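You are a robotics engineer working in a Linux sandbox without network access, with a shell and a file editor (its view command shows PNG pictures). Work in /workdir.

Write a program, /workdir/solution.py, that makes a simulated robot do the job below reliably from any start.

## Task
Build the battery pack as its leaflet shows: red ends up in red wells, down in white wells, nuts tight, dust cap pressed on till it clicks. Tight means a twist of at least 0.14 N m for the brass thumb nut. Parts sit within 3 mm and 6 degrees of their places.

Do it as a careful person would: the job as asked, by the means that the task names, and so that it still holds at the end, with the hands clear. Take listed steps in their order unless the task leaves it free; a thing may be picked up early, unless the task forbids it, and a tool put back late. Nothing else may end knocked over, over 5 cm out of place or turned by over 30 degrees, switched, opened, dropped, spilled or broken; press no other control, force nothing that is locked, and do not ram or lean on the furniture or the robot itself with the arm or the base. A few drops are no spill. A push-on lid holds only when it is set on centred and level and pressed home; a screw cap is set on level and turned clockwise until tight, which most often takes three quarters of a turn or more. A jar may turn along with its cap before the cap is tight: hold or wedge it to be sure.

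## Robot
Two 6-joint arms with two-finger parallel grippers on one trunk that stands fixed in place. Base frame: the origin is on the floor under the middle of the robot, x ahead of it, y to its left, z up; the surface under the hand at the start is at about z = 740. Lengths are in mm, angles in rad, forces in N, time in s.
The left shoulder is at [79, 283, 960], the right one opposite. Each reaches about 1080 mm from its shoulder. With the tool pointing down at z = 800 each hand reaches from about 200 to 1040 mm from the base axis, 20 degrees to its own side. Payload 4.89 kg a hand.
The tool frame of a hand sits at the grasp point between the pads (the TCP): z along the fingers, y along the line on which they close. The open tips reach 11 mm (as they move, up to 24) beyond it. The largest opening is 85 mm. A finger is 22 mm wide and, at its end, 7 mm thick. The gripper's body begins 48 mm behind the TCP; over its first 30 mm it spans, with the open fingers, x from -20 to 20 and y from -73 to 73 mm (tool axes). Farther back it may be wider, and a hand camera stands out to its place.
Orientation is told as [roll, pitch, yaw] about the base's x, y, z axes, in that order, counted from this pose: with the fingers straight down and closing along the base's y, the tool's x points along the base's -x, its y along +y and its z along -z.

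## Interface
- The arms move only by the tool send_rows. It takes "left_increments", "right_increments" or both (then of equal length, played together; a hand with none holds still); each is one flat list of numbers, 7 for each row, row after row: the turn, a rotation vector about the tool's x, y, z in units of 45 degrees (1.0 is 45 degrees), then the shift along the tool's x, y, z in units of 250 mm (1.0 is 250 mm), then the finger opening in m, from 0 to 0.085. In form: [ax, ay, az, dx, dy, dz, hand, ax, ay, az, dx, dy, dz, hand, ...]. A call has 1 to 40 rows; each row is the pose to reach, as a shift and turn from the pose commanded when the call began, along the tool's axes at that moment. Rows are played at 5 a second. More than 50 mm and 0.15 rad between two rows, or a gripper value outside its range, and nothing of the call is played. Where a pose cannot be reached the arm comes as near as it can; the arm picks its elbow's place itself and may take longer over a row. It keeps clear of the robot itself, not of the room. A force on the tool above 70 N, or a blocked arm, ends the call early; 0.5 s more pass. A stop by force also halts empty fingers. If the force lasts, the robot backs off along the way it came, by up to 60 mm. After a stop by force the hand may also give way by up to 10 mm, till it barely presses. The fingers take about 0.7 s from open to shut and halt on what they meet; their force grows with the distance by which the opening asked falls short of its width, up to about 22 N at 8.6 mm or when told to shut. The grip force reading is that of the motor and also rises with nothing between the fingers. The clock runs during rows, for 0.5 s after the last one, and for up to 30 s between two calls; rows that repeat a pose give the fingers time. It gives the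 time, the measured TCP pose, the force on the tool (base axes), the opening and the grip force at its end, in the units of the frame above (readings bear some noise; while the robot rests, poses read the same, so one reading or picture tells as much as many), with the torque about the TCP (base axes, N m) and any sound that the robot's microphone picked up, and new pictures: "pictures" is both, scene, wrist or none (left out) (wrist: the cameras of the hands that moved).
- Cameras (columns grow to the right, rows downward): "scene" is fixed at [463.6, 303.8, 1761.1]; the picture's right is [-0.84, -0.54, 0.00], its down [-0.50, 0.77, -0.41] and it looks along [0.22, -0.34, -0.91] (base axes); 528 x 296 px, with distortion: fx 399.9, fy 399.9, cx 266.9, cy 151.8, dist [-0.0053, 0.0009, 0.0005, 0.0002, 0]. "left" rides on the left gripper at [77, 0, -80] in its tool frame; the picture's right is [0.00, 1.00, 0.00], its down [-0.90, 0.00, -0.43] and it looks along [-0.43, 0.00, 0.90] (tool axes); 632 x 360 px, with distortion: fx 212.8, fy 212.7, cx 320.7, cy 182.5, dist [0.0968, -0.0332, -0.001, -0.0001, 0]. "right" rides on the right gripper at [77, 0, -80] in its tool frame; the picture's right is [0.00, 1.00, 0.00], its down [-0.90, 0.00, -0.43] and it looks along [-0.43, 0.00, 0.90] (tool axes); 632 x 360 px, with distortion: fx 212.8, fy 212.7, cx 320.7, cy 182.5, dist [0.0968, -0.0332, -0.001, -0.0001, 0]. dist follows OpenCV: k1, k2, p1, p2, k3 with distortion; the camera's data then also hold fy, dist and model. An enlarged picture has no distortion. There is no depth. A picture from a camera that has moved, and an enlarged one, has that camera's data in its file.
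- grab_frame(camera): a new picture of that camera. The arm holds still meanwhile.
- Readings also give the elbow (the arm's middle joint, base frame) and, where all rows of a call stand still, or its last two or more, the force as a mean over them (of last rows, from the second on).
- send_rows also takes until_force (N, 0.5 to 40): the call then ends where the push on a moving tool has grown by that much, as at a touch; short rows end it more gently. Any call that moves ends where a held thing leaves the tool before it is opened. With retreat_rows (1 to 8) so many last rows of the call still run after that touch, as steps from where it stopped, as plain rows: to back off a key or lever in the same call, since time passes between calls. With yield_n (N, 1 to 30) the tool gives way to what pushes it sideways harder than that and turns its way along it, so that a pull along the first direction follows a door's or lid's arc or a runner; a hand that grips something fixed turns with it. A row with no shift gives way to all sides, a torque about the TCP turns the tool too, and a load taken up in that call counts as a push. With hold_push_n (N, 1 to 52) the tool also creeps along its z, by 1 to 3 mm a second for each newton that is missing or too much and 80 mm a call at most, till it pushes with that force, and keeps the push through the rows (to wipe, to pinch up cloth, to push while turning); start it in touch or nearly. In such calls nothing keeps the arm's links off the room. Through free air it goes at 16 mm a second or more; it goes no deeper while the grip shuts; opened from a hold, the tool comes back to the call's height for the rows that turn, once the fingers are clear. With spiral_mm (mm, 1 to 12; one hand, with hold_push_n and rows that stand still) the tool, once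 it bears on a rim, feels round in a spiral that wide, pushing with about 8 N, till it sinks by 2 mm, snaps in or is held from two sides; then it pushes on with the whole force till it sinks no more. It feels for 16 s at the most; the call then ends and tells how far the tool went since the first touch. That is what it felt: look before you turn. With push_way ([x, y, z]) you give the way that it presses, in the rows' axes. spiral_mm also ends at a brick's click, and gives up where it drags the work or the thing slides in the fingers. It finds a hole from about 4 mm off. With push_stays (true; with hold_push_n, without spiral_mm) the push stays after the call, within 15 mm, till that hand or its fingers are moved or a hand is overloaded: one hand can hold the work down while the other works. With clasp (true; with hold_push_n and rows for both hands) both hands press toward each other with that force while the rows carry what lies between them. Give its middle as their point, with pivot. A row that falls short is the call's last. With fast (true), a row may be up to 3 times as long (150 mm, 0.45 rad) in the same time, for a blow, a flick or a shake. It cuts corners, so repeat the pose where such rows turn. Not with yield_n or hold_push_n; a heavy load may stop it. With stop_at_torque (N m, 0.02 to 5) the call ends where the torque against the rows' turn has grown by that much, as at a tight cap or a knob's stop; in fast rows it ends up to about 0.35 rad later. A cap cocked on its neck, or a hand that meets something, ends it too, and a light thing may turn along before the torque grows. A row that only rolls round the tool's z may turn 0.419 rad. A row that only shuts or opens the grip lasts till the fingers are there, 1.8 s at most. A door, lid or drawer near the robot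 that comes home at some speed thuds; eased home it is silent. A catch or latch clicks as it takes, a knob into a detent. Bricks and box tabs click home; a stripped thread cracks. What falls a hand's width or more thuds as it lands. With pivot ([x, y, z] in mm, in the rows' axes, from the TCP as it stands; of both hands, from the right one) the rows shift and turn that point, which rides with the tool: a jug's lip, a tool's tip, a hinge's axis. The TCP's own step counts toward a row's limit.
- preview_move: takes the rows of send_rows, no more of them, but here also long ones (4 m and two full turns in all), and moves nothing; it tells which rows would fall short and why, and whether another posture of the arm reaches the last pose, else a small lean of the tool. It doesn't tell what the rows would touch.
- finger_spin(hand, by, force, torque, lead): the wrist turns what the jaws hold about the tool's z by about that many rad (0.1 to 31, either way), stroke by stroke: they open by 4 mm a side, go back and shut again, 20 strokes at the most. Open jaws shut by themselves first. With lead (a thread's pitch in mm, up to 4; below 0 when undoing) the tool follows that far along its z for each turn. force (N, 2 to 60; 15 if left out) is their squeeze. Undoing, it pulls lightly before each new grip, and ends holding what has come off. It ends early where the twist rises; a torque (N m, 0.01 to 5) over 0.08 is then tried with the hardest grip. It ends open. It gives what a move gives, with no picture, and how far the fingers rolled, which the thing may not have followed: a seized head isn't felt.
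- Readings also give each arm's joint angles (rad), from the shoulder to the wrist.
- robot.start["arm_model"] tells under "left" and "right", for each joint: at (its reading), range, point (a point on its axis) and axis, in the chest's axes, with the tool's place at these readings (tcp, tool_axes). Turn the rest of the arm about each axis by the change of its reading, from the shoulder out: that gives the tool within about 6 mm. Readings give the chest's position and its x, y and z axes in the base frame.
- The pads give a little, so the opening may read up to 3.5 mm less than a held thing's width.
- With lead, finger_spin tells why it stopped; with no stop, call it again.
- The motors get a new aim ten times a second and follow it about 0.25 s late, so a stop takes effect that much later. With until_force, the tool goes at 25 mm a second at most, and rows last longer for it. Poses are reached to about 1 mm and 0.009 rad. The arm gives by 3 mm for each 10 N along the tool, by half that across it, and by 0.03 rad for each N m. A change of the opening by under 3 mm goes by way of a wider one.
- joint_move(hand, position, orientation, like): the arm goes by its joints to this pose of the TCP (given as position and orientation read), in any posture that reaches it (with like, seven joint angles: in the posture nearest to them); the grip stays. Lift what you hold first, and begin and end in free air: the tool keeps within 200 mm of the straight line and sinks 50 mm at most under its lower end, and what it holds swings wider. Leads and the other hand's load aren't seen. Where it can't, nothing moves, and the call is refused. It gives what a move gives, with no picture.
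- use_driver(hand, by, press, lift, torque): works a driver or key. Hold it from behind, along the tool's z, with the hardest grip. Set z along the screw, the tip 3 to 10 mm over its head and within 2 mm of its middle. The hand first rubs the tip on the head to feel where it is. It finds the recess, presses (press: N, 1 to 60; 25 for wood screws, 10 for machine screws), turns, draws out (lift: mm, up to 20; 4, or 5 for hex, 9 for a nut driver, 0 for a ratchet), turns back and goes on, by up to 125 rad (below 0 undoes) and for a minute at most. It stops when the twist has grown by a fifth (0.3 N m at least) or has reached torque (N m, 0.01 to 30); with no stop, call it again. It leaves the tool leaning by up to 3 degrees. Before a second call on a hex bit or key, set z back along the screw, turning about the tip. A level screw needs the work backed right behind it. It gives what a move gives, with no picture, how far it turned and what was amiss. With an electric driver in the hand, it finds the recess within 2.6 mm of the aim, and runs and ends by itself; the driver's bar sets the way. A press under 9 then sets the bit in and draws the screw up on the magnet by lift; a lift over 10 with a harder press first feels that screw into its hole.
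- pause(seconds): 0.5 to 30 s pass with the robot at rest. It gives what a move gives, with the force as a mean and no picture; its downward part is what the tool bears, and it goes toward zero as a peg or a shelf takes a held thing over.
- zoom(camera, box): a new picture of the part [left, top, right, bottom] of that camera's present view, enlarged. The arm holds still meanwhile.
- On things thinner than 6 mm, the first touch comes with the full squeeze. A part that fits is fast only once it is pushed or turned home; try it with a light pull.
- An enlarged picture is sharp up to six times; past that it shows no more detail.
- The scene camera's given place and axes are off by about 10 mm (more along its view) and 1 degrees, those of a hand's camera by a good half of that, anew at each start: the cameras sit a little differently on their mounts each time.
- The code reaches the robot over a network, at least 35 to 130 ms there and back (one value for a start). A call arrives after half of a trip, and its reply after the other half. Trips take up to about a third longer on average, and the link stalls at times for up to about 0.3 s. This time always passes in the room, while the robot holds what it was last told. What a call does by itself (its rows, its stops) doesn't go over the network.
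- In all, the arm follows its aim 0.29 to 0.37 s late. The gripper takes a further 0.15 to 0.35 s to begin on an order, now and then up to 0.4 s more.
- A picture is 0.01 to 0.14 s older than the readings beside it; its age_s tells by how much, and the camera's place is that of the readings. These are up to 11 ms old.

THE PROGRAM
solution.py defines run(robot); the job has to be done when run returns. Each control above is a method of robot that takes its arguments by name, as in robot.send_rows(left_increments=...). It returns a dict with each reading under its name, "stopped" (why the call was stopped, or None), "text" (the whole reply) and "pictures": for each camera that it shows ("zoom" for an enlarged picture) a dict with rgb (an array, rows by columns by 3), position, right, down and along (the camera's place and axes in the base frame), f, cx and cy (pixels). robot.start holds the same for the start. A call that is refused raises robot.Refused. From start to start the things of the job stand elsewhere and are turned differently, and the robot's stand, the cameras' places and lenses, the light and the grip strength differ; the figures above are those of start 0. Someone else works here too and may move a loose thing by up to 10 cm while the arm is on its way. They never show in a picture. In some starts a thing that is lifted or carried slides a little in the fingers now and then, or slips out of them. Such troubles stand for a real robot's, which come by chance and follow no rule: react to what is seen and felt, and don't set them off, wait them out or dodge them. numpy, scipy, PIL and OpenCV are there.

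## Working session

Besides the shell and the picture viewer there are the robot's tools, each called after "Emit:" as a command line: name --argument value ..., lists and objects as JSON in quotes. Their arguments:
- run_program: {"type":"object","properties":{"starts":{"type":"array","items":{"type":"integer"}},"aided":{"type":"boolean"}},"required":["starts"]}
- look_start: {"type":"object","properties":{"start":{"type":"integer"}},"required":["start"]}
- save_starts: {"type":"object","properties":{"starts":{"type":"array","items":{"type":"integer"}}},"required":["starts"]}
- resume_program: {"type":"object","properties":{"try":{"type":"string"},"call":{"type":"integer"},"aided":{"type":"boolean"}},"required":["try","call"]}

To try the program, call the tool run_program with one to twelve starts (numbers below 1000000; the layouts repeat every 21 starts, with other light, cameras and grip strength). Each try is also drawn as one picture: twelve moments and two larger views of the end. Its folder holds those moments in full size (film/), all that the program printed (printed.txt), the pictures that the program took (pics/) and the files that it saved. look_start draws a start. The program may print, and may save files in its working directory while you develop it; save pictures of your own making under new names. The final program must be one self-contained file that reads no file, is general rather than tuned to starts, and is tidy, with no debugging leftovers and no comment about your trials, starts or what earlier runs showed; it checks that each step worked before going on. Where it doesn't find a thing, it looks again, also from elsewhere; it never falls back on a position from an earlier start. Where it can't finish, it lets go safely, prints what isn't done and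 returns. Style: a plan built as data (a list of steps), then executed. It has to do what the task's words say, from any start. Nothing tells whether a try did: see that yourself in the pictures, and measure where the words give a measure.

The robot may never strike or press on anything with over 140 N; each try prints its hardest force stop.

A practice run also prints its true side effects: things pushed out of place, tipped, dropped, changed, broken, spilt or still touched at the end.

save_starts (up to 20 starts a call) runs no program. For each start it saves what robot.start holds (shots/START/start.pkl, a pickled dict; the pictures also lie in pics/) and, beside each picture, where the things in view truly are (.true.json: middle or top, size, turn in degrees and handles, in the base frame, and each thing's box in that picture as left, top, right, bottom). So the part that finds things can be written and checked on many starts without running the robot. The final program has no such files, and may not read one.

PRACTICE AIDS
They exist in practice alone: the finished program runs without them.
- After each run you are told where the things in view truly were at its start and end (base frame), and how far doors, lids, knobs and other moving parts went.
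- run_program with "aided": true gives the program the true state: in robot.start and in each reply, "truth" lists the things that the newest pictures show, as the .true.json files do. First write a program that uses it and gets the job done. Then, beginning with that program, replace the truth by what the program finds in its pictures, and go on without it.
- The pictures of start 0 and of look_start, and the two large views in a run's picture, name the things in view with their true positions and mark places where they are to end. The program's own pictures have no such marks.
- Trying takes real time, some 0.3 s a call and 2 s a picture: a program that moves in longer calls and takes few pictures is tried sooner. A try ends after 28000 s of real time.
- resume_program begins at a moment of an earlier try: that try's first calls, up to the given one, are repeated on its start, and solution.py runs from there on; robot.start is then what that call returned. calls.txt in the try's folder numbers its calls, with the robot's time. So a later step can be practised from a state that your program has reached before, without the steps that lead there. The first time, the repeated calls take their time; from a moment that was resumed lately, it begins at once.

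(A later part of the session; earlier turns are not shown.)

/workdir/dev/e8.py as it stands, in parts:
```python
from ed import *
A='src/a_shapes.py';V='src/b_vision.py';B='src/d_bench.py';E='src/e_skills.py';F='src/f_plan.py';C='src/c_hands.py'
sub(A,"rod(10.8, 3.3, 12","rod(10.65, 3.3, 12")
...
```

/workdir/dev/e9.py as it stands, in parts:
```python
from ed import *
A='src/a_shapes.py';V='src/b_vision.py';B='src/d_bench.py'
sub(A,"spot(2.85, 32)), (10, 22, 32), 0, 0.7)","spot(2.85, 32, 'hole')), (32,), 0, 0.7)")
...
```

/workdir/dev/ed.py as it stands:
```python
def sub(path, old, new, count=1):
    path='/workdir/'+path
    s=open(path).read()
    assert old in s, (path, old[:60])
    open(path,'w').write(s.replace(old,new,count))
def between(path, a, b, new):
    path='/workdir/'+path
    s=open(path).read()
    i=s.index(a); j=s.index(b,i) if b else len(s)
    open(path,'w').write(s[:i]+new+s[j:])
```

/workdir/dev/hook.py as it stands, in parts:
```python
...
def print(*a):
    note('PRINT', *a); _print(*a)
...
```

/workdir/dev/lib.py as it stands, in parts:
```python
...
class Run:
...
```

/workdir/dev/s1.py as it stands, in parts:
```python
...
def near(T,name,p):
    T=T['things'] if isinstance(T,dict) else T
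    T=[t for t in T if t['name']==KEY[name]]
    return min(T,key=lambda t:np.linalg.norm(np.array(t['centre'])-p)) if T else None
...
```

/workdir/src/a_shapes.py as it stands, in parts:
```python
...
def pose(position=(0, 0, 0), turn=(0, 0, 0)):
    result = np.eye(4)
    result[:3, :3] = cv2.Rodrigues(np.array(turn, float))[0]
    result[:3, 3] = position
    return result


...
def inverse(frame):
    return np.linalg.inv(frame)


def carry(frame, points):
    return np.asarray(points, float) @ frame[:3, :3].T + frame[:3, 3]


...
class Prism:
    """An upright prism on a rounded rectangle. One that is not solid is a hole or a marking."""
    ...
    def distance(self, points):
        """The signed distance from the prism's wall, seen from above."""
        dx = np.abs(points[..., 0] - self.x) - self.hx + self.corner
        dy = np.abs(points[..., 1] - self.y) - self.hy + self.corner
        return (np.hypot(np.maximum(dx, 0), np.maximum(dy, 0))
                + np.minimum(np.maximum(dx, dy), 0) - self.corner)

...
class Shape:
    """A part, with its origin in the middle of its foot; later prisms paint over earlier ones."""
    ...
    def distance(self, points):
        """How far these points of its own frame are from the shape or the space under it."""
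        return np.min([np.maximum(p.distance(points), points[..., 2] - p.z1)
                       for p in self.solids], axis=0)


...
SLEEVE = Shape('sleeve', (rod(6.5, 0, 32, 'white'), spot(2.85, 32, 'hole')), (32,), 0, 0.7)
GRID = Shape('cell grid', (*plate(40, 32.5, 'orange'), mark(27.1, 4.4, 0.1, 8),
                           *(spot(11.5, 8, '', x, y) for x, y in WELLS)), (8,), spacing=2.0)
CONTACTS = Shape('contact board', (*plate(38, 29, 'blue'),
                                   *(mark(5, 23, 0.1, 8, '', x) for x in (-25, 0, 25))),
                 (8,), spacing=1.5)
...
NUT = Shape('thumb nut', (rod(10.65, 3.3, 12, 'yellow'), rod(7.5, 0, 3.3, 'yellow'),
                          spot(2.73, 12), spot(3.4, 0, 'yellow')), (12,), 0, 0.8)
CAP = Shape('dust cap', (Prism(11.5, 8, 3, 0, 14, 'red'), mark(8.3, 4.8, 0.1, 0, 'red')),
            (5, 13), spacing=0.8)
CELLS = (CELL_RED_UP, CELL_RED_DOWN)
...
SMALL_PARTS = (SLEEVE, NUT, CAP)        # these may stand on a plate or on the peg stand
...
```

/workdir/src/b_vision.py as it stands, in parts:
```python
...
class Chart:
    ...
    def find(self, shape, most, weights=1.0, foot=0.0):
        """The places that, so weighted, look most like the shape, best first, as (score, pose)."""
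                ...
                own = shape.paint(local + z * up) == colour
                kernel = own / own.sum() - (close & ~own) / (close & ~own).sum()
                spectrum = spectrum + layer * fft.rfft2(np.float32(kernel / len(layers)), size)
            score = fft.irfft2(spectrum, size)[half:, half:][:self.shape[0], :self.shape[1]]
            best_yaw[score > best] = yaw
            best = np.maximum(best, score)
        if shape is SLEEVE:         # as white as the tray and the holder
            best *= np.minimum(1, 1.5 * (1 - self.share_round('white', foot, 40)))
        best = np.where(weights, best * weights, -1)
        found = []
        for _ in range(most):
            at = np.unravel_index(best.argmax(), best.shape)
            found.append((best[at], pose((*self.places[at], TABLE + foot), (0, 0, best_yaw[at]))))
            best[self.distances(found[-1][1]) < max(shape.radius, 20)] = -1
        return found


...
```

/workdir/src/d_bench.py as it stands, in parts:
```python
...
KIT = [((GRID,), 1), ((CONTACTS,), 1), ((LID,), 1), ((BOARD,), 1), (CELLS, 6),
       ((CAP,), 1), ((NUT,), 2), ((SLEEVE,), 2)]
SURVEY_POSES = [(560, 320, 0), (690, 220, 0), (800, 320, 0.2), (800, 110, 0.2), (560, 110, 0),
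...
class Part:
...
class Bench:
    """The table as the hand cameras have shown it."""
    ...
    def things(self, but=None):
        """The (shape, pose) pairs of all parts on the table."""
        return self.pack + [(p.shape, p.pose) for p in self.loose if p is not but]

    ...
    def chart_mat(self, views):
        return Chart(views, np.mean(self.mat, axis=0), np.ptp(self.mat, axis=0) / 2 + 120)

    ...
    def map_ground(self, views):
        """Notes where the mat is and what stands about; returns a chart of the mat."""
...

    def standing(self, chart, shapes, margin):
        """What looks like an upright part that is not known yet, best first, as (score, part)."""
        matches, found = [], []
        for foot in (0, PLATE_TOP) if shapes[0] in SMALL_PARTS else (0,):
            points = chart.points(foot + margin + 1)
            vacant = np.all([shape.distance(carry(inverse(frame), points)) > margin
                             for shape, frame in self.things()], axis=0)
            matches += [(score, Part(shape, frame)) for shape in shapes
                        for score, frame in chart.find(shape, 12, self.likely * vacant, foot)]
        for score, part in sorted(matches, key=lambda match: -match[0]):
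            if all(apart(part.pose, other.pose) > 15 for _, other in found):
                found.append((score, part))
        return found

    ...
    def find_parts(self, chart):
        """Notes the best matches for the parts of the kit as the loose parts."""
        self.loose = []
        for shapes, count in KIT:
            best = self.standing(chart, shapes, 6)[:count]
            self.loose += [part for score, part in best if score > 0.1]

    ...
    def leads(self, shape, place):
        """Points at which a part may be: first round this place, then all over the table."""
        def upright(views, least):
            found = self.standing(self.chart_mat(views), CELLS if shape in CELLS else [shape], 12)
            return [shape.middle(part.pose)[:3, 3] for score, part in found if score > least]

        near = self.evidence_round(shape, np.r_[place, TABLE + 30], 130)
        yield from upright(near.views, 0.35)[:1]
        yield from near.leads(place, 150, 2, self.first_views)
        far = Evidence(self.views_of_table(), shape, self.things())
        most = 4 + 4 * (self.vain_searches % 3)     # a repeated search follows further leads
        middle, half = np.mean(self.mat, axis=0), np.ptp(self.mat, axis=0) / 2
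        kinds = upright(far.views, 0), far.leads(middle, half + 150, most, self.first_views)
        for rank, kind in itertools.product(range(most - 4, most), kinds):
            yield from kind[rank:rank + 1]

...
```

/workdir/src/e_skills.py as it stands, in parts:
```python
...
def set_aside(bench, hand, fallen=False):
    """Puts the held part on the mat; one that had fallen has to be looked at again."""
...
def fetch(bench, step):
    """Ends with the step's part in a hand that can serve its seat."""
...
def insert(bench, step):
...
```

Emit:
run_program --starts '[15,19,12]' --aided true

```text
start 15: the program ran to its end; ended at 415 s after 187 calls; force stops 0; side effects: none; picture: runs/023_start15/film.png
truly, at the start (base frame, mm): pack case middle [790.0, 43.0, 793.0], turned 177.0 degrees; purple cell middle [681.0, 209.0, 775.0], turned 78.0 degrees; purple cell middle [729.0, 324.0, 780.0], turned -33.0 degrees; purple cell middle [886.0, 383.0, 775.0], turned 26.0 degrees; purple cell middle [774.0, 382.0, 780.0], turned 67.0 degrees; purple cell middle [897.0, 25.0, 775.0], turned 121.0 degrees; purple cell middle [949.0, 321.0, 775.0], turned 172.0 degrees; green monitor board middle [864.0, 285.0, 777.0], turned -109.0 degrees; white sleeve middle [944.0, 51.0, 756.0], turned -178.0 degrees; white sleeve middle [921.0, 220.0, 764.0], turned 0.0 degrees; orange cell grid middle [777.0, 160.0, 744.0], turned 157.0 degrees; blue contact board middle [763.0, -99.0, 744.0], turned 107.0 degrees; grey pack lid middle [886.0, -96.0, 748.0], turned -107.0 degrees; brass thumb nut middle [592.0, 40.0, 746.0], turned 104.0 degrees; brass thumb nut middle [714.0, -209.0, 746.0], turned -59.0 degrees; red dust cap middle [1008.0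, -177.0, 747.0], turned 113.0 degrees
truly, at the end (base frame, mm): pack case middle [790.0, 43.0, 793.0], turned 177.0 degrees; purple cell middle [681.0, 209.0, 775.0], turned 78.0 degrees; purple cell middle [729.0, 324.0, 780.0], turned -33.0 degrees; purple cell middle [886.0, 383.0, 775.0], turned 26.0 degrees; purple cell middle [774.0, 382.0, 780.0], turned 67.0 degrees; purple cell middle [897.0, 25.0, 775.0], turned 121.0 degrees; purple cell middle [949.0, 321.0, 775.0], turned 172.0 degrees; green monitor board middle [864.0, 285.0, 777.0], turned -109.0 degrees; white sleeve middle [742.0, 45.0, 776.0], turned 115.0 degrees; white sleeve middle [837.0, 40.0, 776.0], turned -60.0 degrees; orange cell grid middle [777.0, 160.0, 744.0], turned 157.0 degrees; blue contact board middle [763.0, -99.0, 744.0], turned 107.0 degrees; grey pack lid middle [886.0, -96.0, 748.0], turned -107.0 degrees; brass thumb nut middle [592.0, 40.0, 746.0], turned 104.0 degrees; brass thumb nut middle [714.0, -209.0, 746.0], turned -59.0 degrees; red dust cap middle [1008.0, -177.0, 747.0], turned 113.0 degrees
The battery pack is built.

start 19: the program ran to its end; ended at 374 s after 166 calls; force stops 0; side effects: none; picture: runs/023_start19/film.png
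truly, at the start (base frame, mm): pack case middle [588.0, 144.0, 793.0], turned -28.0 degrees; purple cell middle [693.0, 226.0, 775.0], turned -161.0 degrees; purple cell middle [655.0, 353.0, 780.0], turned -58.0 degrees; purple cell middle [590.0, -3.0, 775.0], turned 128.0 degrees; purple cell middle [721.0, 386.0, 780.0], turned 42.0 degrees; purple cell middle [481.0, 317.0, 775.0], turned -37.0 degrees; purple cell middle [693.0, 34.0, 775.0], turned 127.0 degrees; green monitor board middle [845.0, 339.0, 777.0], turned -94.0 degrees; white sleeve middle [783.0, -104.0, 764.0], turned -31.0 degrees; white sleeve middle [766.0, -64.0, 764.0], turned 156.0 degrees; orange cell grid middle [672.0, -97.0, 744.0], turned 74.0 degrees; blue contact board middle [796.0, -89.0, 744.0], turned -71.0 degrees; grey pack lid middle [803.0, 54.0, 748.0], turned -46.0 degrees; brass thumb nut middle [758.0, -310.0, 746.0], turned 90.0 degrees; brass thumb nut middle [682.0, -263.0, 746.0], turned 120.0 degrees; red dust cap middle [912.0, -241.0, 747.0], turned 54.0 degrees
truly, at the end (base frame, mm): pack case middle [588.0, 144.0, 793.0], turned -28.0 degrees; purple cell middle [693.0, 226.0, 775.0], turned -161.0 degrees; purple cell middle [655.0, 353.0, 780.0], turned -58.0 degrees; purple cell middle [590.0, -3.0, 775.0], turned 128.0 degrees; purple cell middle [721.0, 386.0, 780.0], turned 42.0 degrees; purple cell middle [481.0, 317.0, 775.0], turned -37.0 degrees; purple cell middle [693.0, 34.0, 775.0], turned 127.0 degrees; green monitor board middle [845.0, 339.0, 777.0], turned -94.0 degrees; white sleeve middle [630.0, 122.0, 776.0], turned -83.0 degrees; white sleeve middle [545.0, 167.0, 776.0], turned 114.0 degrees; orange cell grid middle [672.0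, -97.0, 744.0], turned 74.0 degrees; blue contact board middle [796.0, -89.0, 744.0], turned -71.0 degrees; grey pack lid middle [803.0, 54.0, 748.0], turned -46.0 degrees; brass thumb nut middle [758.0, -310.0, 746.0], turned 90.0 degrees; brass thumb nut middle [682.0, -263.0, 746.0], turned 120.0 degrees; red dust cap middle [912.0, -241.0, 747.0], turned 54.0 degrees
The battery pack is built.

start 12: the program ran to its end; ended at 857 s after 317 calls; force stops 0; side effects: none; picture: runs/023_start12/film.png
truly, at the start (base frame, mm): pack case middle [635.0, 110.0, 793.0], turned -86.0 degrees; purple cell middle [560.0, 110.0, 775.0], turned 153.0 degrees; purple cell middle [509.0, 286.0, 780.0], turned -10.0 degrees; purple cell middle [517.0, -12.0, 775.0], turned -162.0 degrees; purple cell middle [528.0, 357.0, 780.0], turned 90.0 degrees; purple cell middle [501.0, 104.0, 775.0], turned 4.0 degrees; purple cell middle [593.0, -33.0, 775.0], turned 124.0 degrees; green monitor board middle [781.0, 322.0, 777.0], turned -61.0 degrees; white sleeve middle [684.0, 237.0, 756.0], turned -8.0 degrees; white sleeve middle [804.0, 148.0, 746.0], turned 153.0 degrees; orange cell grid middle [676.0, -49.0, 744.0], turned -28.0 degrees; blue contact board middle [763.0, 98.0, 744.0], turned -172.0 degrees; grey pack lid middle [789.0, -57.0, 748.0], turned -89.0 degrees; brass thumb nut middle [815.0, -280.0, 746.0], turned 35.0 degrees; brass thumb nut middle [496.0, 42.0, 746.0], turned 91.0 degrees; red dust cap middle [617.0, -205.0, 747.0], turned 15.0 degrees
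truly, at the end (base frame, mm): pack case middle [633.0, 109.0, 793.0], turned -83.0 degrees; purple cell middle [560.0, 110.0, 775.0], turned 153.0 degrees; purple cell middle [509.0, 286.0, 780.0], turned -10.0 degrees; purple cell middle [517.0, -12.0, 775.0], turned -162.0 degrees; purple cell middle [528.0, 357.0, 780.0], turned 90.0 degrees; purple cell middle [501.0, 104.0, 775.0], turned 4.0 degrees; purple cell middle [593.0, -33.0, 775.0], turned 124.0 degrees; green monitor board middle [781.0, 322.0, 777.0], turned -61.0 degrees; white sleeve middle [628.0, 156.0, 776.0], turned -95.0 degrees; white sleeve middle [639.0, 61.0, 776.0], turned 134.0 degrees; orange cell grid middle [676.0, -49.0, 744.0], turned -28.0 degrees; blue contact board middle [763.0, 98.0, 744.0], turned -172.0 degrees; grey pack lid middle [789.0, -57.0, 748.0], turned -89.0 degrees; brass thumb nut middle [815.0, -280.0, 746.0], turned 35.0 degrees; brass thumb nut middle [496.0, 42.0, 746.0], turned 91.0 degrees; red dust cap middle [617.0, -205.0, 747.0], turned 15.0 degrees
The battery pack is built.
```

```bash
cd /workdir; for s in 15 19 12; do echo "--- $s"; grep -v "from\|#.* case\|calib\|survey\|gap" runs/023_start$s/log.txt | cut -c1-165; done
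```

```text
--- 15
 154.5 c66 wells [1. 0. 0. 0. 1. 1.]
 154.5 c66 == sleeve 1
 154.5 c66 grasp left sleeve at [942.  50.] cost 30.7 yaw 0.52 lean 0.3 w 13 tilt 0.30 rise 0.0
 160.1 c69 #2 v21 part 0.95 sup 0.87/162 at [944.08  50.36 740.  ] d [2.08 0.36 0.  ] [ 0.  0. -0.]
 164.2 c72 #3 v22 near 0.70 [0.72 0.57] sup 0.39/57 at [944.8   50.93 740.  ] d [0.72 0.58 0.  ] [ 0.  0. -0.]
 214.2 c97 #4 v30 seek [944.  50. 756.] fill 0.24 tilt 0.01 sup 0.89/823 at [944.87  50.52 740.29] d [  0.87   0.52 -15.71] [  0.34  -0.49 -38.79]
 214.2 c97 grasp left sleeve at [944.71  50.47] cost 30.2 yaw 0.37 lean 0.3 w 13 tilt 0.30 rise 0.0
 242.9 c103 #5 v32 near 0.83 [-0.06  0.08] sup 0.66/77 at [944.55  50.64 740.  ] d [-0.23  0.03  0.  ] [ 0.  0. -0.]
 265.0 c111 aside [603. -52.] -0.19998422994933662 0.0
 268.6 c113 grasp right sleeve at [603. -52.] cost 0.1 yaw 0.26 lean 0 w 13 tilt 0.00 rise 0.0
 282.0 c119 #6 v33 part 0.43 sup 0.99/173 at [602.11 -50.63 740.  ] d [-1.45  0.74  0.  ] [-0. -0. -0.]
 286.2 c122 #7 v34 near 0.64 [0.07 0.45] sup 0.91/173 at [602.19 -50.13 740.  ] d [-0.18  0.47  0.  ] [-0. -0.  0.]
 299.9 c130 #8 v35 grip sup 0.80/98 at [743.2   46.43 860.64] d [0.8  0.26 0.  ] [ 0. -0. -0.]
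 312.6 c135 peck [0. 0.] to [-0.84  0.11  8.7 ] False [-1.4  0.5  0.2] [0.01 0.02 0.01]
 319.1 c141 #11 v38 seated sup 0.99/138 at [742.54  45.76 760.75] d [-0.    0.04  0.75] [-0. -0.  0.]
 319.1 c141 == sleeve 2
 319.1 c141 grasp left sleeve at [920. 220.] cost 36.2 yaw 1.05 lean -0.3 w 13 tilt 0.30 rise 0.0
 333.2 c146 #12 v39 part 0.66 sup 1.00/173 at [921.34 220.22 748.  ] d [ 1.34  0.22 -0.  ] [-0. -0.  0.]
 336.8 c149 #13 v40 near 1.00 [-0.02  0.02] sup 0.99/173 at [921.22 220.27 748.  ] d [-0.12  0.05  0.  ] [-0. -0.  0.]
 361.0 c157 aside [603. -52.] -0.015201321080553498 0.0
 364.6 c159 grasp left sleeve at [603. -52.] cost 3.0 yaw -0.52 lean 0 w 13 tilt 0.00 rise 0.0
 369.4 c163 #14 v41 part 0.94 sup 1.00/173 at [604.4  -51.78 740.  ] d [1.1  0.89 0.  ] [ 0. -0. 30.]
 373.7 c166 #15 v42 near 0.94 [-0.15 -0.12] sup 0.90/173 at [604.2  -51.98 740.  ] d [-0.07 -0.27  0.  ] [0. 0. 0.]
 388.4 c174 #16 v43 grip sup 0.69/101 at [839.07  39.6  860.74] d [0.82 0.08 0.  ] [-0. -0.  0.]
 401.1 c179 peck [0. 0.] to [0.63 0.24 8.4 ] False [-0.5  0.1 -0.4] [-0.05 -0.01  0.  ]
 407.8 c185 #19 v46 seated sup 1.00/137 at [838.17  40.18 759.68] d [ 0.01  0.19 -0.32] [ 0.11 -0.   -0.  ]
 414.7 c187 PRINT The battery pack is built.
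 414.7 c187 real 453 cpu 77
--- 19
 150.7 c68 wells [0. 1. 1. 1. 0. 0.]
 150.7 c68 == sleeve 1
 150.7 c68 grasp right sleeve at [764. -64.] cost 2.3 yaw 0.26 lean 0 w 13 tilt 0.00 rise 0.0
 162.4 c73 #2 v21 part 0.46 sup 0.97/173 at [765.59 -64.3  748.  ] d [ 1.59 -0.3  -0.  ] [0. 0. 0.]
 166.7 c76 #3 v22 near 0.88 [0.17 0.05] sup 0.84/173 at [765.81 -64.24 748.  ] d [0.21 0.06 0.  ] [0. 0. 0.]
 182.1 c84 #4 v23 grip sup 0.67/100 at [546.02 167.55 861.28] d [0.41 0.   0.  ] [ 0.  0. -0.]
 195.2 c89 peck [0. 0.] to [0.22 0.41 8.2 ] False [ 0.  -0.7 -0.1] [-0.01  0.    0.03]
 202.1 c95 #7 v26 seated sup 0.99/140 at [545.44 166.87 759.03] d [-0.01  0.55 -0.98] [ 0.06  0.   -0.  ]
 202.1 c95 == sleeve 2
 265.9 c122 #8 v34 seek [ 778. -104.  764.] fill 0.11 tilt 0.01 sup 0.85/687 at [ 782.81 -103.82  747.86] d [  4.81   0.18 -16.14] [   0.63    0.18 -145.64]
 265.9 c122 grasp right sleeve at [ 782.81 -103.82] cost 22.6 yaw 0.34 lean 0 w 13 tilt 0.01 rise 0.0
 293.4 c128 #9 v36 near 0.96 [-0.1  -0.05] sup 0.92/171 at [ 782.74 -103.98  747.86] d [0.15 0.1  0.  ] [ 0. -0. -0.]
 315.5 c136 aside [503.  -2.] 0.060057087023096756 0.0
 319.2 c138 grasp right sleeve at [503.  -2.] cost 0.0 yaw 0.52 lean 0 w 13 tilt 0.00 rise 0.0
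 324.3 c142 #10 v37 part 0.92 sup 1.00/173 at [503.15  -2.25 740.  ] d [ 0.01 -0.29  0.  ] [  0.   0. -30.]
 330.2 c145 #11 v38 near 0.97 [-0.13 -0.02] sup 0.90/173 at [502.96  -2.26 740.  ] d [-0.17  0.09 -0.  ] [0. 0. 0.]
 346.1 c153 #12 v39 grip sup 0.73/100 at [630.8  120.84 860.5 ] d [ 0.77 -0.01  0.  ] [ 0. -0. -0.]
 358.9 c158 peck [0. 0.] to [-0.31  0.47  7.6 ] False [-0.5 -0.7 -0.4] [ 0.    0.03 -0.02]
 366.2 c164 #15 v42 seated sup 0.99/141 at [630.08 121.76 760.42] d [-0.    0.32  0.43] [0.04 0.   0.  ]
 374.2 c166 PRINT The battery pack is built.
 374.2 c166 real 407 cpu 71
--- 12
 154.4 c68 wells [0. 1. 1. 1. 0. 0.]
 154.4 c68 == sleeve 1
 154.4 c68 grasp left sleeve at [682. 236.] cost 0.1 yaw -0.00 lean 0 w 13 tilt 0.00 rise 0.0
 158.4 c71 #2 v21 part 0.86 sup 1.00/173 at [683.88 236.97 740.  ] d [1.88 0.97 0.  ] [ 0.  0. -0.]
 163.1 c74 #3 v22 near 0.96 [0.06 0.  ] sup 0.95/173 at [684.   236.98 740.  ] d [0.12 0.01 0.  ] [-0.  0.  0.]
 180.3 c82 #4 v23 grip sup 0.92/99 at [631.19 156.75 860.77] d [0.84 0.37 0.  ] [-0. -0. -0.]
 193.0 c87 peck [0. 0.] to [-0.27  0.    8.1 ] False [ 0.4  0.9 -0.6] [ 0.   -0.02  0.02]
 200.0 c93 #7 v26 seated sup 0.99/138 at [630.34 158.04 760.97] d [ 0.   -0.05  0.97] [-0.1 -0.  -0. ]
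 200.0 c93 == sleeve 2
 200.0 c93 grasp left sleeve at [746. 336.] cost 69.8 yaw -0.00 lean 0 w 13 tilt 0.00 rise 0.0
 207.3 c96 #8 v27 part 0.27 sup 0.24/173 at [747.14 342.37 740.  ] d [1.14 6.37 0.  ] [ 0.  0. -0.]
 255.0 c120 #9 v35 seek [761. 330. 769.] fill 1.01 tilt 1.58 sup 0.27/692 at [762.02 327.59 755.82] d [  1.02  -2.41 -13.18] [ 40.59  86.39 -55.58]
 297.4 c132 #10 v39 seek [779. 297. 769.] fill 0.99 tilt 1.56 sup 0.34/671 at [781.78 291.88 754.75] d [  2.78  -5.12 -14.25] [-91.5   42.89  82.8 ]
 409.2 c181 #11 v55 seek [750. 332. 756.] fill 1.06 tilt 1.83 sup 0.35/749 at [765.43 320.54 757.92] d [ 15.43 -11.46   1.92] [-104.79   49.35   69.44]
 461.7 c197 #12 v59 seek [849. -20. 745.] fill 0.25 tilt 1.58 sup 0.30/560 at [851.94  17.36 746.62] d [ 2.94 37.36  1.62] [-69.34  69.74  68.98]
 519.8 c211 #13 v63 seek [530. 222. 756.] fill -0.03 tilt 1.61 sup 0.33/749 at [515.98 229.88 754.  ] d [-14.02   7.88  -2.  ] [-18.02  92.15  31.04]
 566.6 c222 #14 v67 seek [954. 409. 753.] fill 0.98 tilt 1.57 sup 0.21/724 at [958.99 414.9  742.78] d [  4.99   5.9  -10.22] [75.32 64.88 75.42]
 612.8 c234 #15 v71 seek [464. 326. 756.] fill 0.41 tilt 1.58 sup 0.39/500 at [486.31 295.05 757.92] d [ 22.31 -30.95   1.92] [ 95.14 -16.98  61.91]
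 667.1 c246 #16 v75 seek [804. 154. 753.] fill 1.00 tilt 1.57 sup 0.84/765 at [810.83 162.12 746.75] d [ 6.83  8.12 -6.25] [ 86.52 -26.05 -16.92]
 667.1 c246 grasp left sleeve at [810.83 162.12] cost 73.0 yaw 1.09 lean -0.8 w 13 tilt 0.78 rise 4.8
 700.9 c252 #17 v77 near 0.90 [0.34 0.67] sup 0.99/162 at [810.74 161.63 746.75] d [ 0.15 -0.02  0.47] [0.   0.02 0.  ]
 728.1 c261 aside [445. -52.] 2.1161477976022525 0.0
 789.3 c290 #18 v85 seek [446. -52. 756.] fill 0.15 tilt 0.00 sup 0.86/819 at [445.32 -51.2  740.51] d [ -0.68   0.8  -15.49] [   0.2     0.34 -166.4 ]
 789.3 c290 grasp right sleeve at [445.29 -51.26] cost 0.0 yaw 0.50 lean 0 w 13 tilt 0.00 rise 0.0
 813.7 c296 #19 v87 near 0.65 [ 0.47 -0.28] sup 0.98/173 at [445.99 -51.54 740.  ] d [-0.61  0.43  0.  ] [-0. -0. -0.]
 829.9 c304 #20 v88 grip sup 0.92/97 at [638.08  62.39 861.24] d [ 1.31 -0.1  -0.  ] [ 0. -0.  0.]
 842.8 c309 peck [0. 0.] to [-0.56 -0.01  7.6 ] False [-0.2  0.9  0.2] [0.02 0.01 0.03]
 849.6 c315 #23 v91 seated sup 0.94/138 at [639.04  61.53 760.59] d [-0.   -0.06  0.59] [ 0.03 -0.   -0.  ]
 856.8 c317 PRINT The battery pack is built.
 856.8 c317 real 970 cpu 277
```

```bash
cd /workdir/dev; cat > n11.py <<'E'
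from lib import *
import re
LY=Shape('sleeve',(Prism(16,6.5,1,0,13,'white'),),(8,))
for name,j0,n,ref in (('023_start12',40,12,40),('023_start12',0,12,40),('020_start12',68,4,68),('020_start12',0,10,68),('021_start19',138,12,138),('021_start15',87,12,87),('020_start13',81,10,81),('021_start14',0,12,40),('021_start16',0,12,40)):
    R=Run(name); b=Bench.__new__(Bench);b.fitted=[];b.case=R.L[ref]['known'][0][1]
    b.loose=[Part(globals()[n],f) for n,f in R.L[ref]['known'][1:]]
    b.map_ground([R[i] for i in range(12 if name>'021' else 10)])
    ch=b.chart_mat([R[i] for i in range(j0,j0+n)])
    for sh in (LY,SLEEVE):
        print(name,j0,[(round(float(s),2),*p.pose[:2,3].astype(int).tolist()) for s,p in b.standing(ch,[sh],12)[:4]])
E
export OMP_NUM_THREADS=1; python3 n11.py
```

```text
023_start12 40 [(0.81, 804, 150), (0.38, 508, 368), (0.34, 728, 470), (0.34, 586, 288)]
023_start12 40 [(0.17, 750, 332), (0.17, 530, 222), (0.13, 464, 326), (0.12, 846, 254)]
023_start12 0 [(0.81, 804, 150), (0.38, 508, 368), (0.34, 728, 472), (0.33, 586, 288)]
023_start12 0 [(0.79, 682, 236), (0.16, 750, 334), (0.15, 530, 224), (0.13, 464, 326)]
020_start12 68 [(0.86, 804, 148), (0.73, 990, -282), (0.73, 1022, -282), (0.65, 758, 340)]
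020_start12 68 [(0.31, 556, 206), (0.26, 532, 232), (0.24, 756, 322), (0.24, 606, 256)]
020_start12 0 [(0.81, 804, 150), (0.55, 508, 362), (0.53, 760, 338), (0.52, 782, 298)]
020_start12 0 [(0.77, 682, 236), (0.16, 530, 220), (0.16, 750, 332), (0.14, 592, 260)]
021_start19 138 [(0.57, 674, 424), (0.47, 662, 392), (0.46, 720, 360), (0.43, 628, 300)]
021_start19 138 [(0.69, 782, -104), (0.64, 766, -64), (0.14, 786, 460), (0.13, 618, 300)]
021_start15 87 [(0.62, 884, 142), (0.51, 924, 210), (0.39, 874, 268), (0.39, 884, 162)]
021_start15 87 [(0.51, 920, 220), (0.16, 892, 460), (0.15, 994, 256), (0.15, 854, 314)]
020_start13 81 [(0.62, 1034, -278), (0.57, 888, 242), (0.56, 1116, -316), (0.55, 1166, -306)]
020_start13 81 [(0.6, 856, 316), (0.41, 1130, -290), (0.23, 1126, -264), (0.2, 938, -192)]
021_start14 0 [(0.33, 832, 222), (0.32, 828, 370), (0.27, 662, 360), (0.26, 816, 290)]
021_start14 0 [(0.15, 940, 148), (0.14, 1144, -304), (0.14, 820, 228), (0.13, 792, 268)]
021_start16 0 [(0.37, 734, 348), (0.36, 830, 420), (0.31, 854, 426), (0.29, 870, 160)]
021_start16 0 [(0.18, 912, 258), (0.17, 896, 306), (0.13, 942, 156), (0.13, 382, 352)]
```

```bash
cd /workdir/dev; cat > /tmp/e7.py <<'E'
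import sys; sys.path.insert(0,'/workdir/dev')
from ed import *
B,D,E_,A='src/b_vision.py','src/d_bench.py','src/e_skills.py','src/a_shapes.py'
sub(A,"GRID = Shape('cell grid'","LYING_SLEEVE = Shape('sleeve', (Prism(16, 6.5, 1, 0, 13, 'white'),), (8,))\nGRID = Shape('cell grid'")
sub(B,"""        best = np.where(weights, best * weights, -1)
""","""        if shape is LYING_SLEEVE:   # every white corner is a little like it
            best = best.clip(0) ** 4
        best = np.where(weights, best * weights, -1)
""")
sub(D,"((CAP,), 1), ((NUT,), 2), ((SLEEVE,), 2)]","((CAP,), 1), ((NUT,), 2), ((SLEEVE, LYING_SLEEVE), 2)]       # the looks of a part, how many")
between(D,"    def standing(self, chart, shapes, margin):","        for score, part in sorted(matches",'''    def matches(self, chart, looks, margin):
        """What has one of these looks and is not known yet, best first, as (score, part)."""
        def vacant(foot):
            points = chart.points(foot + margin + 1)
            return self.likely * np.all([shape.distance(carry(inverse(frame), points)) > margin
                                         for shape, frame in self.things()], axis=0)

        found = []
        matches = [(score, Part(SLEEVE if look is LYING_SLEEVE else look, frame)) for look in looks
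                   for foot in ((0, PLATE_TOP) if look in SMALL_PARTS else (0,))
                   for score, frame in chart.find(look, 12, vacant(foot), foot)]
''')
sub(D,"""        for shapes, count in KIT:
            best = self.standing(chart, shapes, 6)[:count]
""","""        for looks, count in KIT:
            best = self.matches(chart, looks, 6)[:count]
""")
sub(D,"""        def upright(views, least):
            found = self.standing(self.chart_mat(views), CELLS if shape in CELLS else [shape], 12)
""","""        def alike(views, least):
            looks = next(looks for looks, _ in KIT if shape in looks)
            found = self.matches(self.chart_mat(views), looks, 12)
""")
sub(D,"yield from upright(near.views","yield from alike(near.views")
sub(D,"kinds = upright(far.views","kinds = alike(far.views")
E
python3 /tmp/e7.py; sed -i 's/b.standing(/b.matches(/' n8.py; export OMP_NUM_THREADS=1; python3 n8.py $(cd ../runs; ls -d 018* 019_start[25] 020* 021* 023*) | sed 's/cap.*nut/nut/'; cat > rider.py <<'E'
_make_plan = make_plan
def _test(bench, step):
    hand, seat = fetch(bench, step)
    set_aside(bench, hand)
def make_plan(reds):
    plan = _make_plan(reds)
    return [replace(s, skill=_test) for s in plan if s.shape is CONTACTS] + [s for s in plan if s.shape is SLEEVE]
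E
cd ..; python3 mk.py hook rider
```

```text
018_start0: nut 0.80/0.15 sleev 0.80/0.16 
018_start1: nut 0.79/0.19 sleev 0.79/0.13 
018_start3: nut 0.69/0.20 sleev 0.74/0.11 
018_start6: nut 0.78/0.33 sleev 0.81/0.19 
018_start7: nut 0.80/0.09 sleev 0.74/0.13 
018_start8: nut 0.77/0.36 sleev 0.74/0.21! 
018_start9: nut 0.82/0.14 sleev 0.58/0.15 
019_start2: nut 0.53/0.18 sleev 0.80/0.15 
019_start5: nut 0.80/0.12 sleev 0.61/0.15 
020_start10: nut 0.75/0.21 sleev 0.82/0.18 
020_start11: nut 0.76/0.20 sleev 0.72/0.13 
020_start12: nut 0.23/0.13 sleev 0.43/0.16! 
020_start13: nut 0.78/0.19 sleev 0.60/0.17! 
020_start4: nut 0.43/0.25 sleev 0.80/0.16 
020_start8: nut 0.79/0.34 sleev 0.80/0.22 
021_start14: nut 0.80/0.21 sleev 0.73/0.15 
021_start15: nut 0.77/0.21 sleev 0.52/0.24^ 
021_start16: nut 0.76/0.16 sleev 0.71/0.18 
021_start17: nut 0.59/0.12 sleev 0.81/0.15 
021_start18: nut 0.72/0.16 sleev 0.85/0.10 
021_start19: nut 0.71/0.15 sleev 0.61/0.13!!^^ 
021_start20: nut 0.72/0.15 sleev 0.72/0.11 
023_start12: nut 0.40/0.13 sleev 0.43/0.16! 
023_start15: nut 0.78/0.24 sleev 0.55/0.17^ 
023_start19: nut 0.68/0.15 sleev 0.56/0.12^^ 
2242 lines
```

Emit:
run_program --starts '[19,12]' --aided true

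```text
start 19: the program ran to its end; ended at 994 s after 391 calls; force stops 0; side effects: none; picture: runs/024_start19/film.png
truly, at the start (base frame, mm): pack case middle [588.0, 144.0, 793.0], turned -28.0 degrees; purple cell middle [693.0, 226.0, 775.0], turned -161.0 degrees; purple cell middle [655.0, 353.0, 780.0], turned -58.0 degrees; purple cell middle [590.0, -3.0, 775.0], turned 128.0 degrees; purple cell middle [721.0, 386.0, 780.0], turned 42.0 degrees; purple cell middle [481.0, 317.0, 775.0], turned -37.0 degrees; purple cell middle [693.0, 34.0, 775.0], turned 127.0 degrees; green monitor board middle [845.0, 339.0, 777.0], turned -94.0 degrees; white sleeve middle [783.0, -104.0, 764.0], turned -31.0 degrees; white sleeve middle [766.0, -64.0, 764.0], turned 156.0 degrees; orange cell grid middle [672.0, -97.0, 744.0], turned 74.0 degrees; blue contact board middle [796.0, -89.0, 744.0], turned -71.0 degrees; grey pack lid middle [803.0, 54.0, 748.0], turned -46.0 degrees; brass thumb nut middle [758.0, -310.0, 746.0], turned 90.0 degrees; brass thumb nut middle [682.0, -263.0, 746.0], turned 120.0 degrees; red dust cap middle [912.0, -241.0, 747.0], turned 54.0 degrees
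truly, at the end (base frame, mm): pack case middle [588.0, 144.0, 793.0], turned -28.0 degrees; purple cell middle [693.0, 226.0, 775.0], turned -161.0 degrees; purple cell middle [655.0, 353.0, 780.0], turned -58.0 degrees; purple cell middle [590.0, -3.0, 775.0], turned 128.0 degrees; purple cell middle [721.0, 386.0, 780.0], turned 42.0 degrees; purple cell middle [481.0, 317.0, 775.0], turned -37.0 degrees; purple cell middle [693.0, 34.0, 775.0], turned 127.0 degrees; green monitor board middle [845.0, 339.0, 777.0], turned -94.0 degrees; white sleeve middle [546.0, 166.0, 776.0], turned -38.0 degrees; white sleeve middle [630.0, 121.0, 776.0], turned -148.0 degrees; orange cell grid middle [672.0, -97.0, 744.0], turned 74.0 degrees; blue contact board middle [428.0, -102.0, 744.0], turned -150.0 degrees; grey pack lid middle [803.0, 54.0, 748.0], turned -46.0 degrees; brass thumb nut middle [758.0, -310.0, 746.0], turned 90.0 degrees; brass thumb nut middle [682.0, -263.0, 746.0], turned 120.0 degrees; red dust cap middle [912.0, -241.0, 747.0], turned 54.0 degrees
contact board: the contact board slipped out of the fingers
The battery pack is built.

start 12: the program ran to its end; ended at 564 s after 240 calls; force stops 0; side effects: none; picture: runs/024_start12/film.png
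truly, at the start (base frame, mm): pack case middle [635.0, 110.0, 793.0], turned -86.0 degrees; purple cell middle [560.0, 110.0, 775.0], turned 153.0 degrees; purple cell middle [509.0, 286.0, 780.0], turned -10.0 degrees; purple cell middle [517.0, -12.0, 775.0], turned -162.0 degrees; purple cell middle [528.0, 357.0, 780.0], turned 90.0 degrees; purple cell middle [501.0, 104.0, 775.0], turned 4.0 degrees; purple cell middle [593.0, -33.0, 775.0], turned 124.0 degrees; green monitor board middle [781.0, 322.0, 777.0], turned -61.0 degrees; white sleeve middle [684.0, 237.0, 756.0], turned -8.0 degrees; white sleeve middle [804.0, 148.0, 746.0], turned 153.0 degrees; orange cell grid middle [676.0, -49.0, 744.0], turned -28.0 degrees; blue contact board middle [763.0, 98.0, 744.0], turned -172.0 degrees; grey pack lid middle [789.0, -57.0, 748.0], turned -89.0 degrees; brass thumb nut middle [815.0, -280.0, 746.0], turned 35.0 degrees; brass thumb nut middle [496.0, 42.0, 746.0], turned 91.0 degrees; red dust cap middle [617.0, -205.0, 747.0], turned 15.0 degrees
truly, at the end (base frame, mm): pack case middle [634.0, 108.0, 793.0], turned -86.0 degrees; purple cell middle [560.0, 110.0, 775.0], turned 153.0 degrees; purple cell middle [509.0, 286.0, 780.0], turned -10.0 degrees; purple cell middle [517.0, -12.0, 775.0], turned -162.0 degrees; purple cell middle [528.0, 357.0, 780.0], turned 90.0 degrees; purple cell middle [501.0, 104.0, 775.0], turned 4.0 degrees; purple cell middle [593.0, -33.0, 775.0], turned 124.0 degrees; green monitor board middle [781.0, 322.0, 777.0], turned -61.0 degrees; white sleeve middle [631.0, 156.0, 776.0], turned -98.0 degrees; white sleeve middle [638.0, 60.0, 776.0], turned 179.0 degrees; orange cell grid middle [676.0, -49.0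, 744.0], turned -28.0 degrees; blue contact board middle [495.0, -152.0, 744.0], turned 150.0 degrees; grey pack lid middle [789.0, -57.0, 748.0], turned -89.0 degrees; brass thumb nut middle [815.0, -280.0, 746.0], turned 35.0 degrees; brass thumb nut middle [496.0, 42.0, 746.0], turned 91.0 degrees; red dust cap middle [617.0, -205.0, 747.0], turned 15.0 degrees
The battery pack is built.
```

```bash
cd /workdir
for s in 19 12; do echo "--- $s"; grep -v "from\|#.* case\|calib\|survey\|gap" runs/024_start$s/log.txt | cut -c1-165; done
```

```text
--- 19
 156.7 c68 wells [0. 1. 1. 1. 0. 0.]
 156.7 c68 == contact board
 156.7 c68 grasp right sleeve at [ 782. -104.] cost 10.8 yaw -0.26 lean 0 w 13 tilt 0.00 rise 0.0
 168.3 c73 #2 v21 part 0.85 sup 0.98/173 at [ 782.77 -103.73  748.  ] d [ 0.77  0.27 -0.  ] [-0.  0. -0.]
 172.7 c76 #3 v22 near 0.97 [0.02 0.06] sup 0.97/173 at [ 782.84 -103.61  748.  ] d [0.07 0.12 0.  ] [0. 0. 0.]
 194.8 c84 aside [503.  -2.] -0.29976330941417473 0.0
 198.4 c86 grasp right sleeve at [764. -64.] cost 10.3 yaw 0.26 lean 0 w 13 tilt 0.00 rise 0.0
 204.6 c90 #4 v23 part 0.43 sup 0.90/173 at [765.8  -64.09 748.  ] d [ 1.8  -0.09 -0.  ] [0. 0. 0.]
 208.2 c93 #5 v24 near 0.87 [0.13 0.08] sup 0.86/173 at [765.96 -63.93 748.  ] d [ 0.16  0.16 -0.  ] [0. 0. 0.]
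 229.5 c101 aside [553. -77.] 0.19785121746701861 0.0
 233.2 c103 grasp right contact board at [794. -88.] cost 1.5 yaw -1.21 lean 0 w 58 tilt 0.00 rise 0.0
 241.2 c107 #6 v25 part 0.83 sup 1.00/466 at [795.5  -89.21 740.  ] d [-1.66 -0.98 -0.  ] [ 0.   -0.   -1.62]
 245.1 c110 #7 v26 near 0.99 [ 0.11 -0.  ] sup 0.99/466 at [795.7  -89.22 740.  ] d [-0.08 -0.19  0.  ] [ 0.   -0.    0.02]
 260.9 c116 STOP stopped in row 22 (right hand): the held thing left the tool; the commanded pose is now the measured one
 260.9 c116 SOUND heard thud
 260.9 c116 DROP contact board [551.32 -97.56 869.3 ] 42.4 stopped in row 22 (right hand): the held thing left the tool; the commanded pose is now the measured one
 262.5 c117 PRINT contact board: the contact board slipped out of the fingers
 309.7 c140 #8 v34 seek [575.32 -85.56 745.  ] fill 0.42 tilt 0.01 sup 0.96/2049 at [543.18 -75.49 739.44] d [-32.14  10.07  -5.56] [  0.45   0.31 157.25]
 309.7 c140 grasp right contact board at [543.21 -75.48] cost 24.8 yaw -1.97 lean 0 w 76 tilt 0.00 rise 0.0
 354.6 c147 #9 v36 near 0.78 [-0.   -0.03] sup 0.91/442 at [543.45 -75.44 740.  ] d [-0.21 -0.12  0.  ] [-0.   -0.   -0.07]
 383.6 c156 aside [ 428. -102.] 0.29434960537810184 0.0
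 387.2 c158 grasp right contact board at [ 428. -102.] cost 1.5 yaw -1.05 lean 0 w 58 tilt 0.00 rise 0.0
 395.2 c162 #10 v37 part 0.63 sup 0.98/466 at [ 427.43 -101.46  740.  ] d [-0.75 -0.22 -0.  ] [  0.     0.   179.79]
 398.9 c165 #11 v38 near 0.89 [ 0.11 -0.13] sup 1.00/466 at [ 427.79 -101.82  740.  ] d [0.49 0.13 0.  ] [-0.    0.   -0.01]
 423.1 c173 aside [ 428. -102.] 0.20119635106470923 0.0
 426.8 c175 == sleeve 1
 426.8 c175 grasp right sleeve at [503.  -2.] cost 0.0 yaw 0.52 lean 0 w 13 tilt 0.00 rise 0.0
 432.4 c179 #12 v39 part 0.90 sup 1.00/173 at [502.98  -1.34 740.  ] d [ 0.31  0.58 -0.  ] [  0.   0. -30.]
 436.5 c182 #13 v40 near 0.94 [0.06 0.09] sup 0.92/173 at [503.15  -1.12 740.  ] d [0.26 0.1  0.  ] [0. 0. 0.]
 452.6 c190 #14 v41 grip sup 0.72/103 at [546.16 165.92 860.83] d [ 0.91  0.31 -0.  ] [ 0. -0.  0.]
 465.4 c195 peck [0. 0.] to [-0.31 -0.27  7.8 ] False [-0.7 -0.9 -0.5] [ 0.01  0.02 -0.01]
 472.4 c201 #17 v44 seated sup 0.99/138 at [545.25 166.25 760.67] d [ 0.   -0.06  0.66] [-0.01 -0.    0.  ]
 472.4 c201 == sleeve 2
 472.4 c201 grasp right sleeve at [553. -77.] cost 0.1 yaw 0.26 lean 0 w 13 tilt 0.00 rise 0.0
 477.2 c204 #18 v45 part 0.00 sup 0.00/173 at [528.5 -79.5 740. ] d [-22.47  10.08   0.  ] [  0.   0. -30.]
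 522.0 c225 #19 v53 seek [403. -71. 849.] fill -0.03 tilt 2.72 sup 0.24/721 at [436.04 -90.58 813.37] d [ 33.04 -19.58 -35.63] [155.24  35.05  20.46]
 564.9 c236 #20 v57 seek [ 403. -110.  849.] fill 0.10 tilt 1.66 sup 0.48/156 at [ 400.36 -107.22  745.56] d [  -2.64    2.78 -103.44] [96.43 11.8  35.66]
 679.0 c289 #21 v73 seek [786. 460. 756.] fill 0.57 tilt 1.56 sup 0.47/742 at [797.66 470.59 747.5 ] d [11.66 10.59 -8.5 ] [ 42.83 -82.12 -43.49]
 723.7 c300 #22 v77 seek [965. 409. 745.] fill 0.94 tilt 1.57 sup 0.27/725 at [967.89 414.58 743.3 ] d [ 2.89  5.58 -1.7 ] [-14.98  88.95 -15.33]
 769.3 c312 #23 v81 seek [618. 300. 756.] fill 0.24 tilt 1.86 sup 0.35/749 at [629.27 318.75 760.02] d [11.27 18.75  4.02] [104.66 -20.84  -4.79]
 811.5 c323 #24 v85 seek [ 506. -368.  753.] fill 0.92 tilt 1.55 sup 0.80/727 at [ 503.66 -384.57  745.9 ] d [ -2.34 -16.57  -7.1 ] [-70.72  58.92  44.32]
 811.5 c323 grasp right sleeve at [ 503.66 -384.57] cost 52.2 yaw -1.77 lean -1.0 w 13 tilt 0.57 rise 2.6
 847.8 c330 #25 v87 near 0.91 [ 0.04 -0.4 ] sup 0.93/205 at [ 503.81 -385.98  745.9 ] d [ 0.14 -0.4  -1.36] [ 0.09  0.04 -0.  ]
 874.0 c338 aside [553. -77.] -0.5839299736497878 0.0
 927.8 c364 #26 v95 seek [554. -78. 756.] fill 0.20 tilt 3.13 sup 0.82/715 at [553.77 -77.59 772.  ] d [-0.23  0.41 16.  ] [-146.71  103.53    0.38]
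 927.8 c364 grasp right sleeve at [553.79 -77.45] cost 0.0 yaw 0.34 lean 0 w 13 tilt 0.00 rise 0.0
 951.4 c370 #27 v97 near 0.70 [ 0.35 -0.18] sup 0.93/173 at [553.85 -77.54 740.  ] d [0.1  0.04 0.  ] [-0.  0. -0.]
 966.9 c378 #28 v98 grip sup 0.79/102 at [630.98 121.22 861.48] d [ 1.1   0.23 -0.  ] [ 0. -0.  0.]
 980.0 c383 peck [0. 0.] to [-0.   -0.22  7.5 ] False [ 0.4 -0.6  0. ] [-0.02  0.02 -0.01]
 987.2 c389 #31 v101 seated sup 0.99/138 at [629.83 121.66 761.62] d [ 0.   -0.01  1.62] [-0.02 -0.    0.  ]
 994.3 c391 PRINT The battery pack is built.
 994.3 c391 real 1178 cpu 250
--- 12
 152.6 c69 wells [0. 1. 1. 1. 0. 0.]
 152.6 c69 == contact board
 152.6 c69 grasp left contact board at [762.  98.] cost 2.6 yaw 0.12 lean 0 w 58 tilt 0.00 rise 0.0
 156.3 c72 #2 v21 part 0.88 sup 1.00/466 at [762.66  97.9  740.  ] d [ 0.65 -0.18  0.  ] [-0.   -0.    1.28]
 160.0 c75 #3 v22 near 0.88 [-0.01  0.21] sup 0.87/466 at [762.66  98.17 740.  ] d [0.04 0.27 0.  ] [ 0.   -0.    0.01]
 182.5 c83 aside [ 495. -152.] 0.10394008095340723 0.0
 186.1 c85 == sleeve 1
 186.1 c85 grasp left sleeve at [682. 238.] cost 0.1 yaw -0.00 lean 0 w 13 tilt 0.00 rise 0.0
 193.5 c89 #4 v23 part 0.89 sup 1.00/173 at [683.71 236.92 740.  ] d [ 1.71 -1.08  0.  ] [ 0.  0. -0.]
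 198.5 c92 #5 v24 near 0.97 [-0.   -0.01] sup 0.94/173 at [683.7 236.9 740. ] d [-0.   -0.03  0.  ] [ 0.  0. -0.]
 215.6 c100 #6 v25 grip sup 0.68/100 at [630.92 157.6  861.44] d [0.32 0.19 0.  ] [-0. -0. -0.]
 228.5 c105 peck [0. 0.] to [-0.05  0.13  8.4 ] False [ 0.9  0.4 -1. ] [-0.01  0.03 -0.01]
 235.1 c111 #9 v28 seated sup 0.99/144 at [630.25 157.83 761.18] d [-0.02  0.45  1.18] [0. 0. 0.]
 235.1 c111 == sleeve 2
 235.1 c111 grasp left sleeve at [804. 150.] cost 2.1 yaw -0.57 lean 0 w 13 tilt 0.00 rise 0.0
 240.3 c114 #10 v29 part 0.33 sup 0.22/173 at [791.43 145.26 740.  ] d [-10.78   8.02   0.  ] [ -0.    0.  -57.3]
 290.1 c139 #11 v37 seek [804. 148. 756.] fill 1.03 tilt 1.61 sup 0.76/759 at [810.82 162.42 747.65] d [ 6.82 14.42 -8.35] [ 84.85 -36.17  -6.23]
 290.1 c139 grasp left sleeve at [810.82 162.42] cost 73.4 yaw 1.10 lean -0.8 w 13 tilt 0.83 rise 5.2
 327.1 c145 #12 v39 near 0.40 [0. 0.] sup 0.00/204 at [811.28 162.12 747.65] d [ 0.51 -0.17  0.05] [-0.28 -0.82  0.03]
 379.9 c170 #13 v47 seek [764.  62. 756.] fill 1.04 tilt 1.57 sup 0.79/799 at [771.37  77.03 746.87] d [ 7.37 15.03 -9.13] [ -53.12 -114.13  126.45]
 379.9 c170 grasp left sleeve at [771.37  77.03] cost 65.6 yaw 1.12 lean -1.0 w 13 tilt 0.58 rise 2.1
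 405.8 c176 #14 v49 near 0.86 [ 0.07 -0.14] sup 0.93/205 at [771.26  76.64 746.87] d [-0.07  0.03  0.4 ] [-0.05 -0.11  0.  ]
 431.4 c184 aside [395. -77.] 1.0029495506901185 0.0
 492.1 c213 #15 v57 seek [394. -78. 756.] fill 0.20 tilt 3.14 sup 0.69/719 at [393.91 -77.74 772.73] d [-0.09  0.26 16.73] [-179.74   -3.32    0.36]
 492.1 c213 grasp right sleeve at [393.84 -77.68] cost 0.0 yaw 0.56 lean 0 w 13 tilt 0.00 rise 0.0
 520.8 c219 #16 v59 near 0.88 [0.3  0.21] sup 0.97/173 at [394.45 -77.3  740.  ] d [0.62 0.36 0.  ] [-0.  0. -0.]
 536.5 c227 #17 v60 grip sup 0.92/103 at [637.89  62.35 860.76] d [0.29 0.34 0.  ] [ 0. -0.  0.]
 549.3 c232 peck [0. 0.] to [-0.45  0.61  7.3 ] False [ 0.3 -0.1 -0.3] [ 0.01 -0.04 -0.01]
 556.5 c238 #20 v63 seated sup 0.95/138 at [637.59  60.54 760.6 ] d [-0.    0.17  0.6 ] [-0.01 -0.    0.  ]
 563.8 c240 PRINT The battery pack is built.
 563.8 c240 real 662 cpu 124
```

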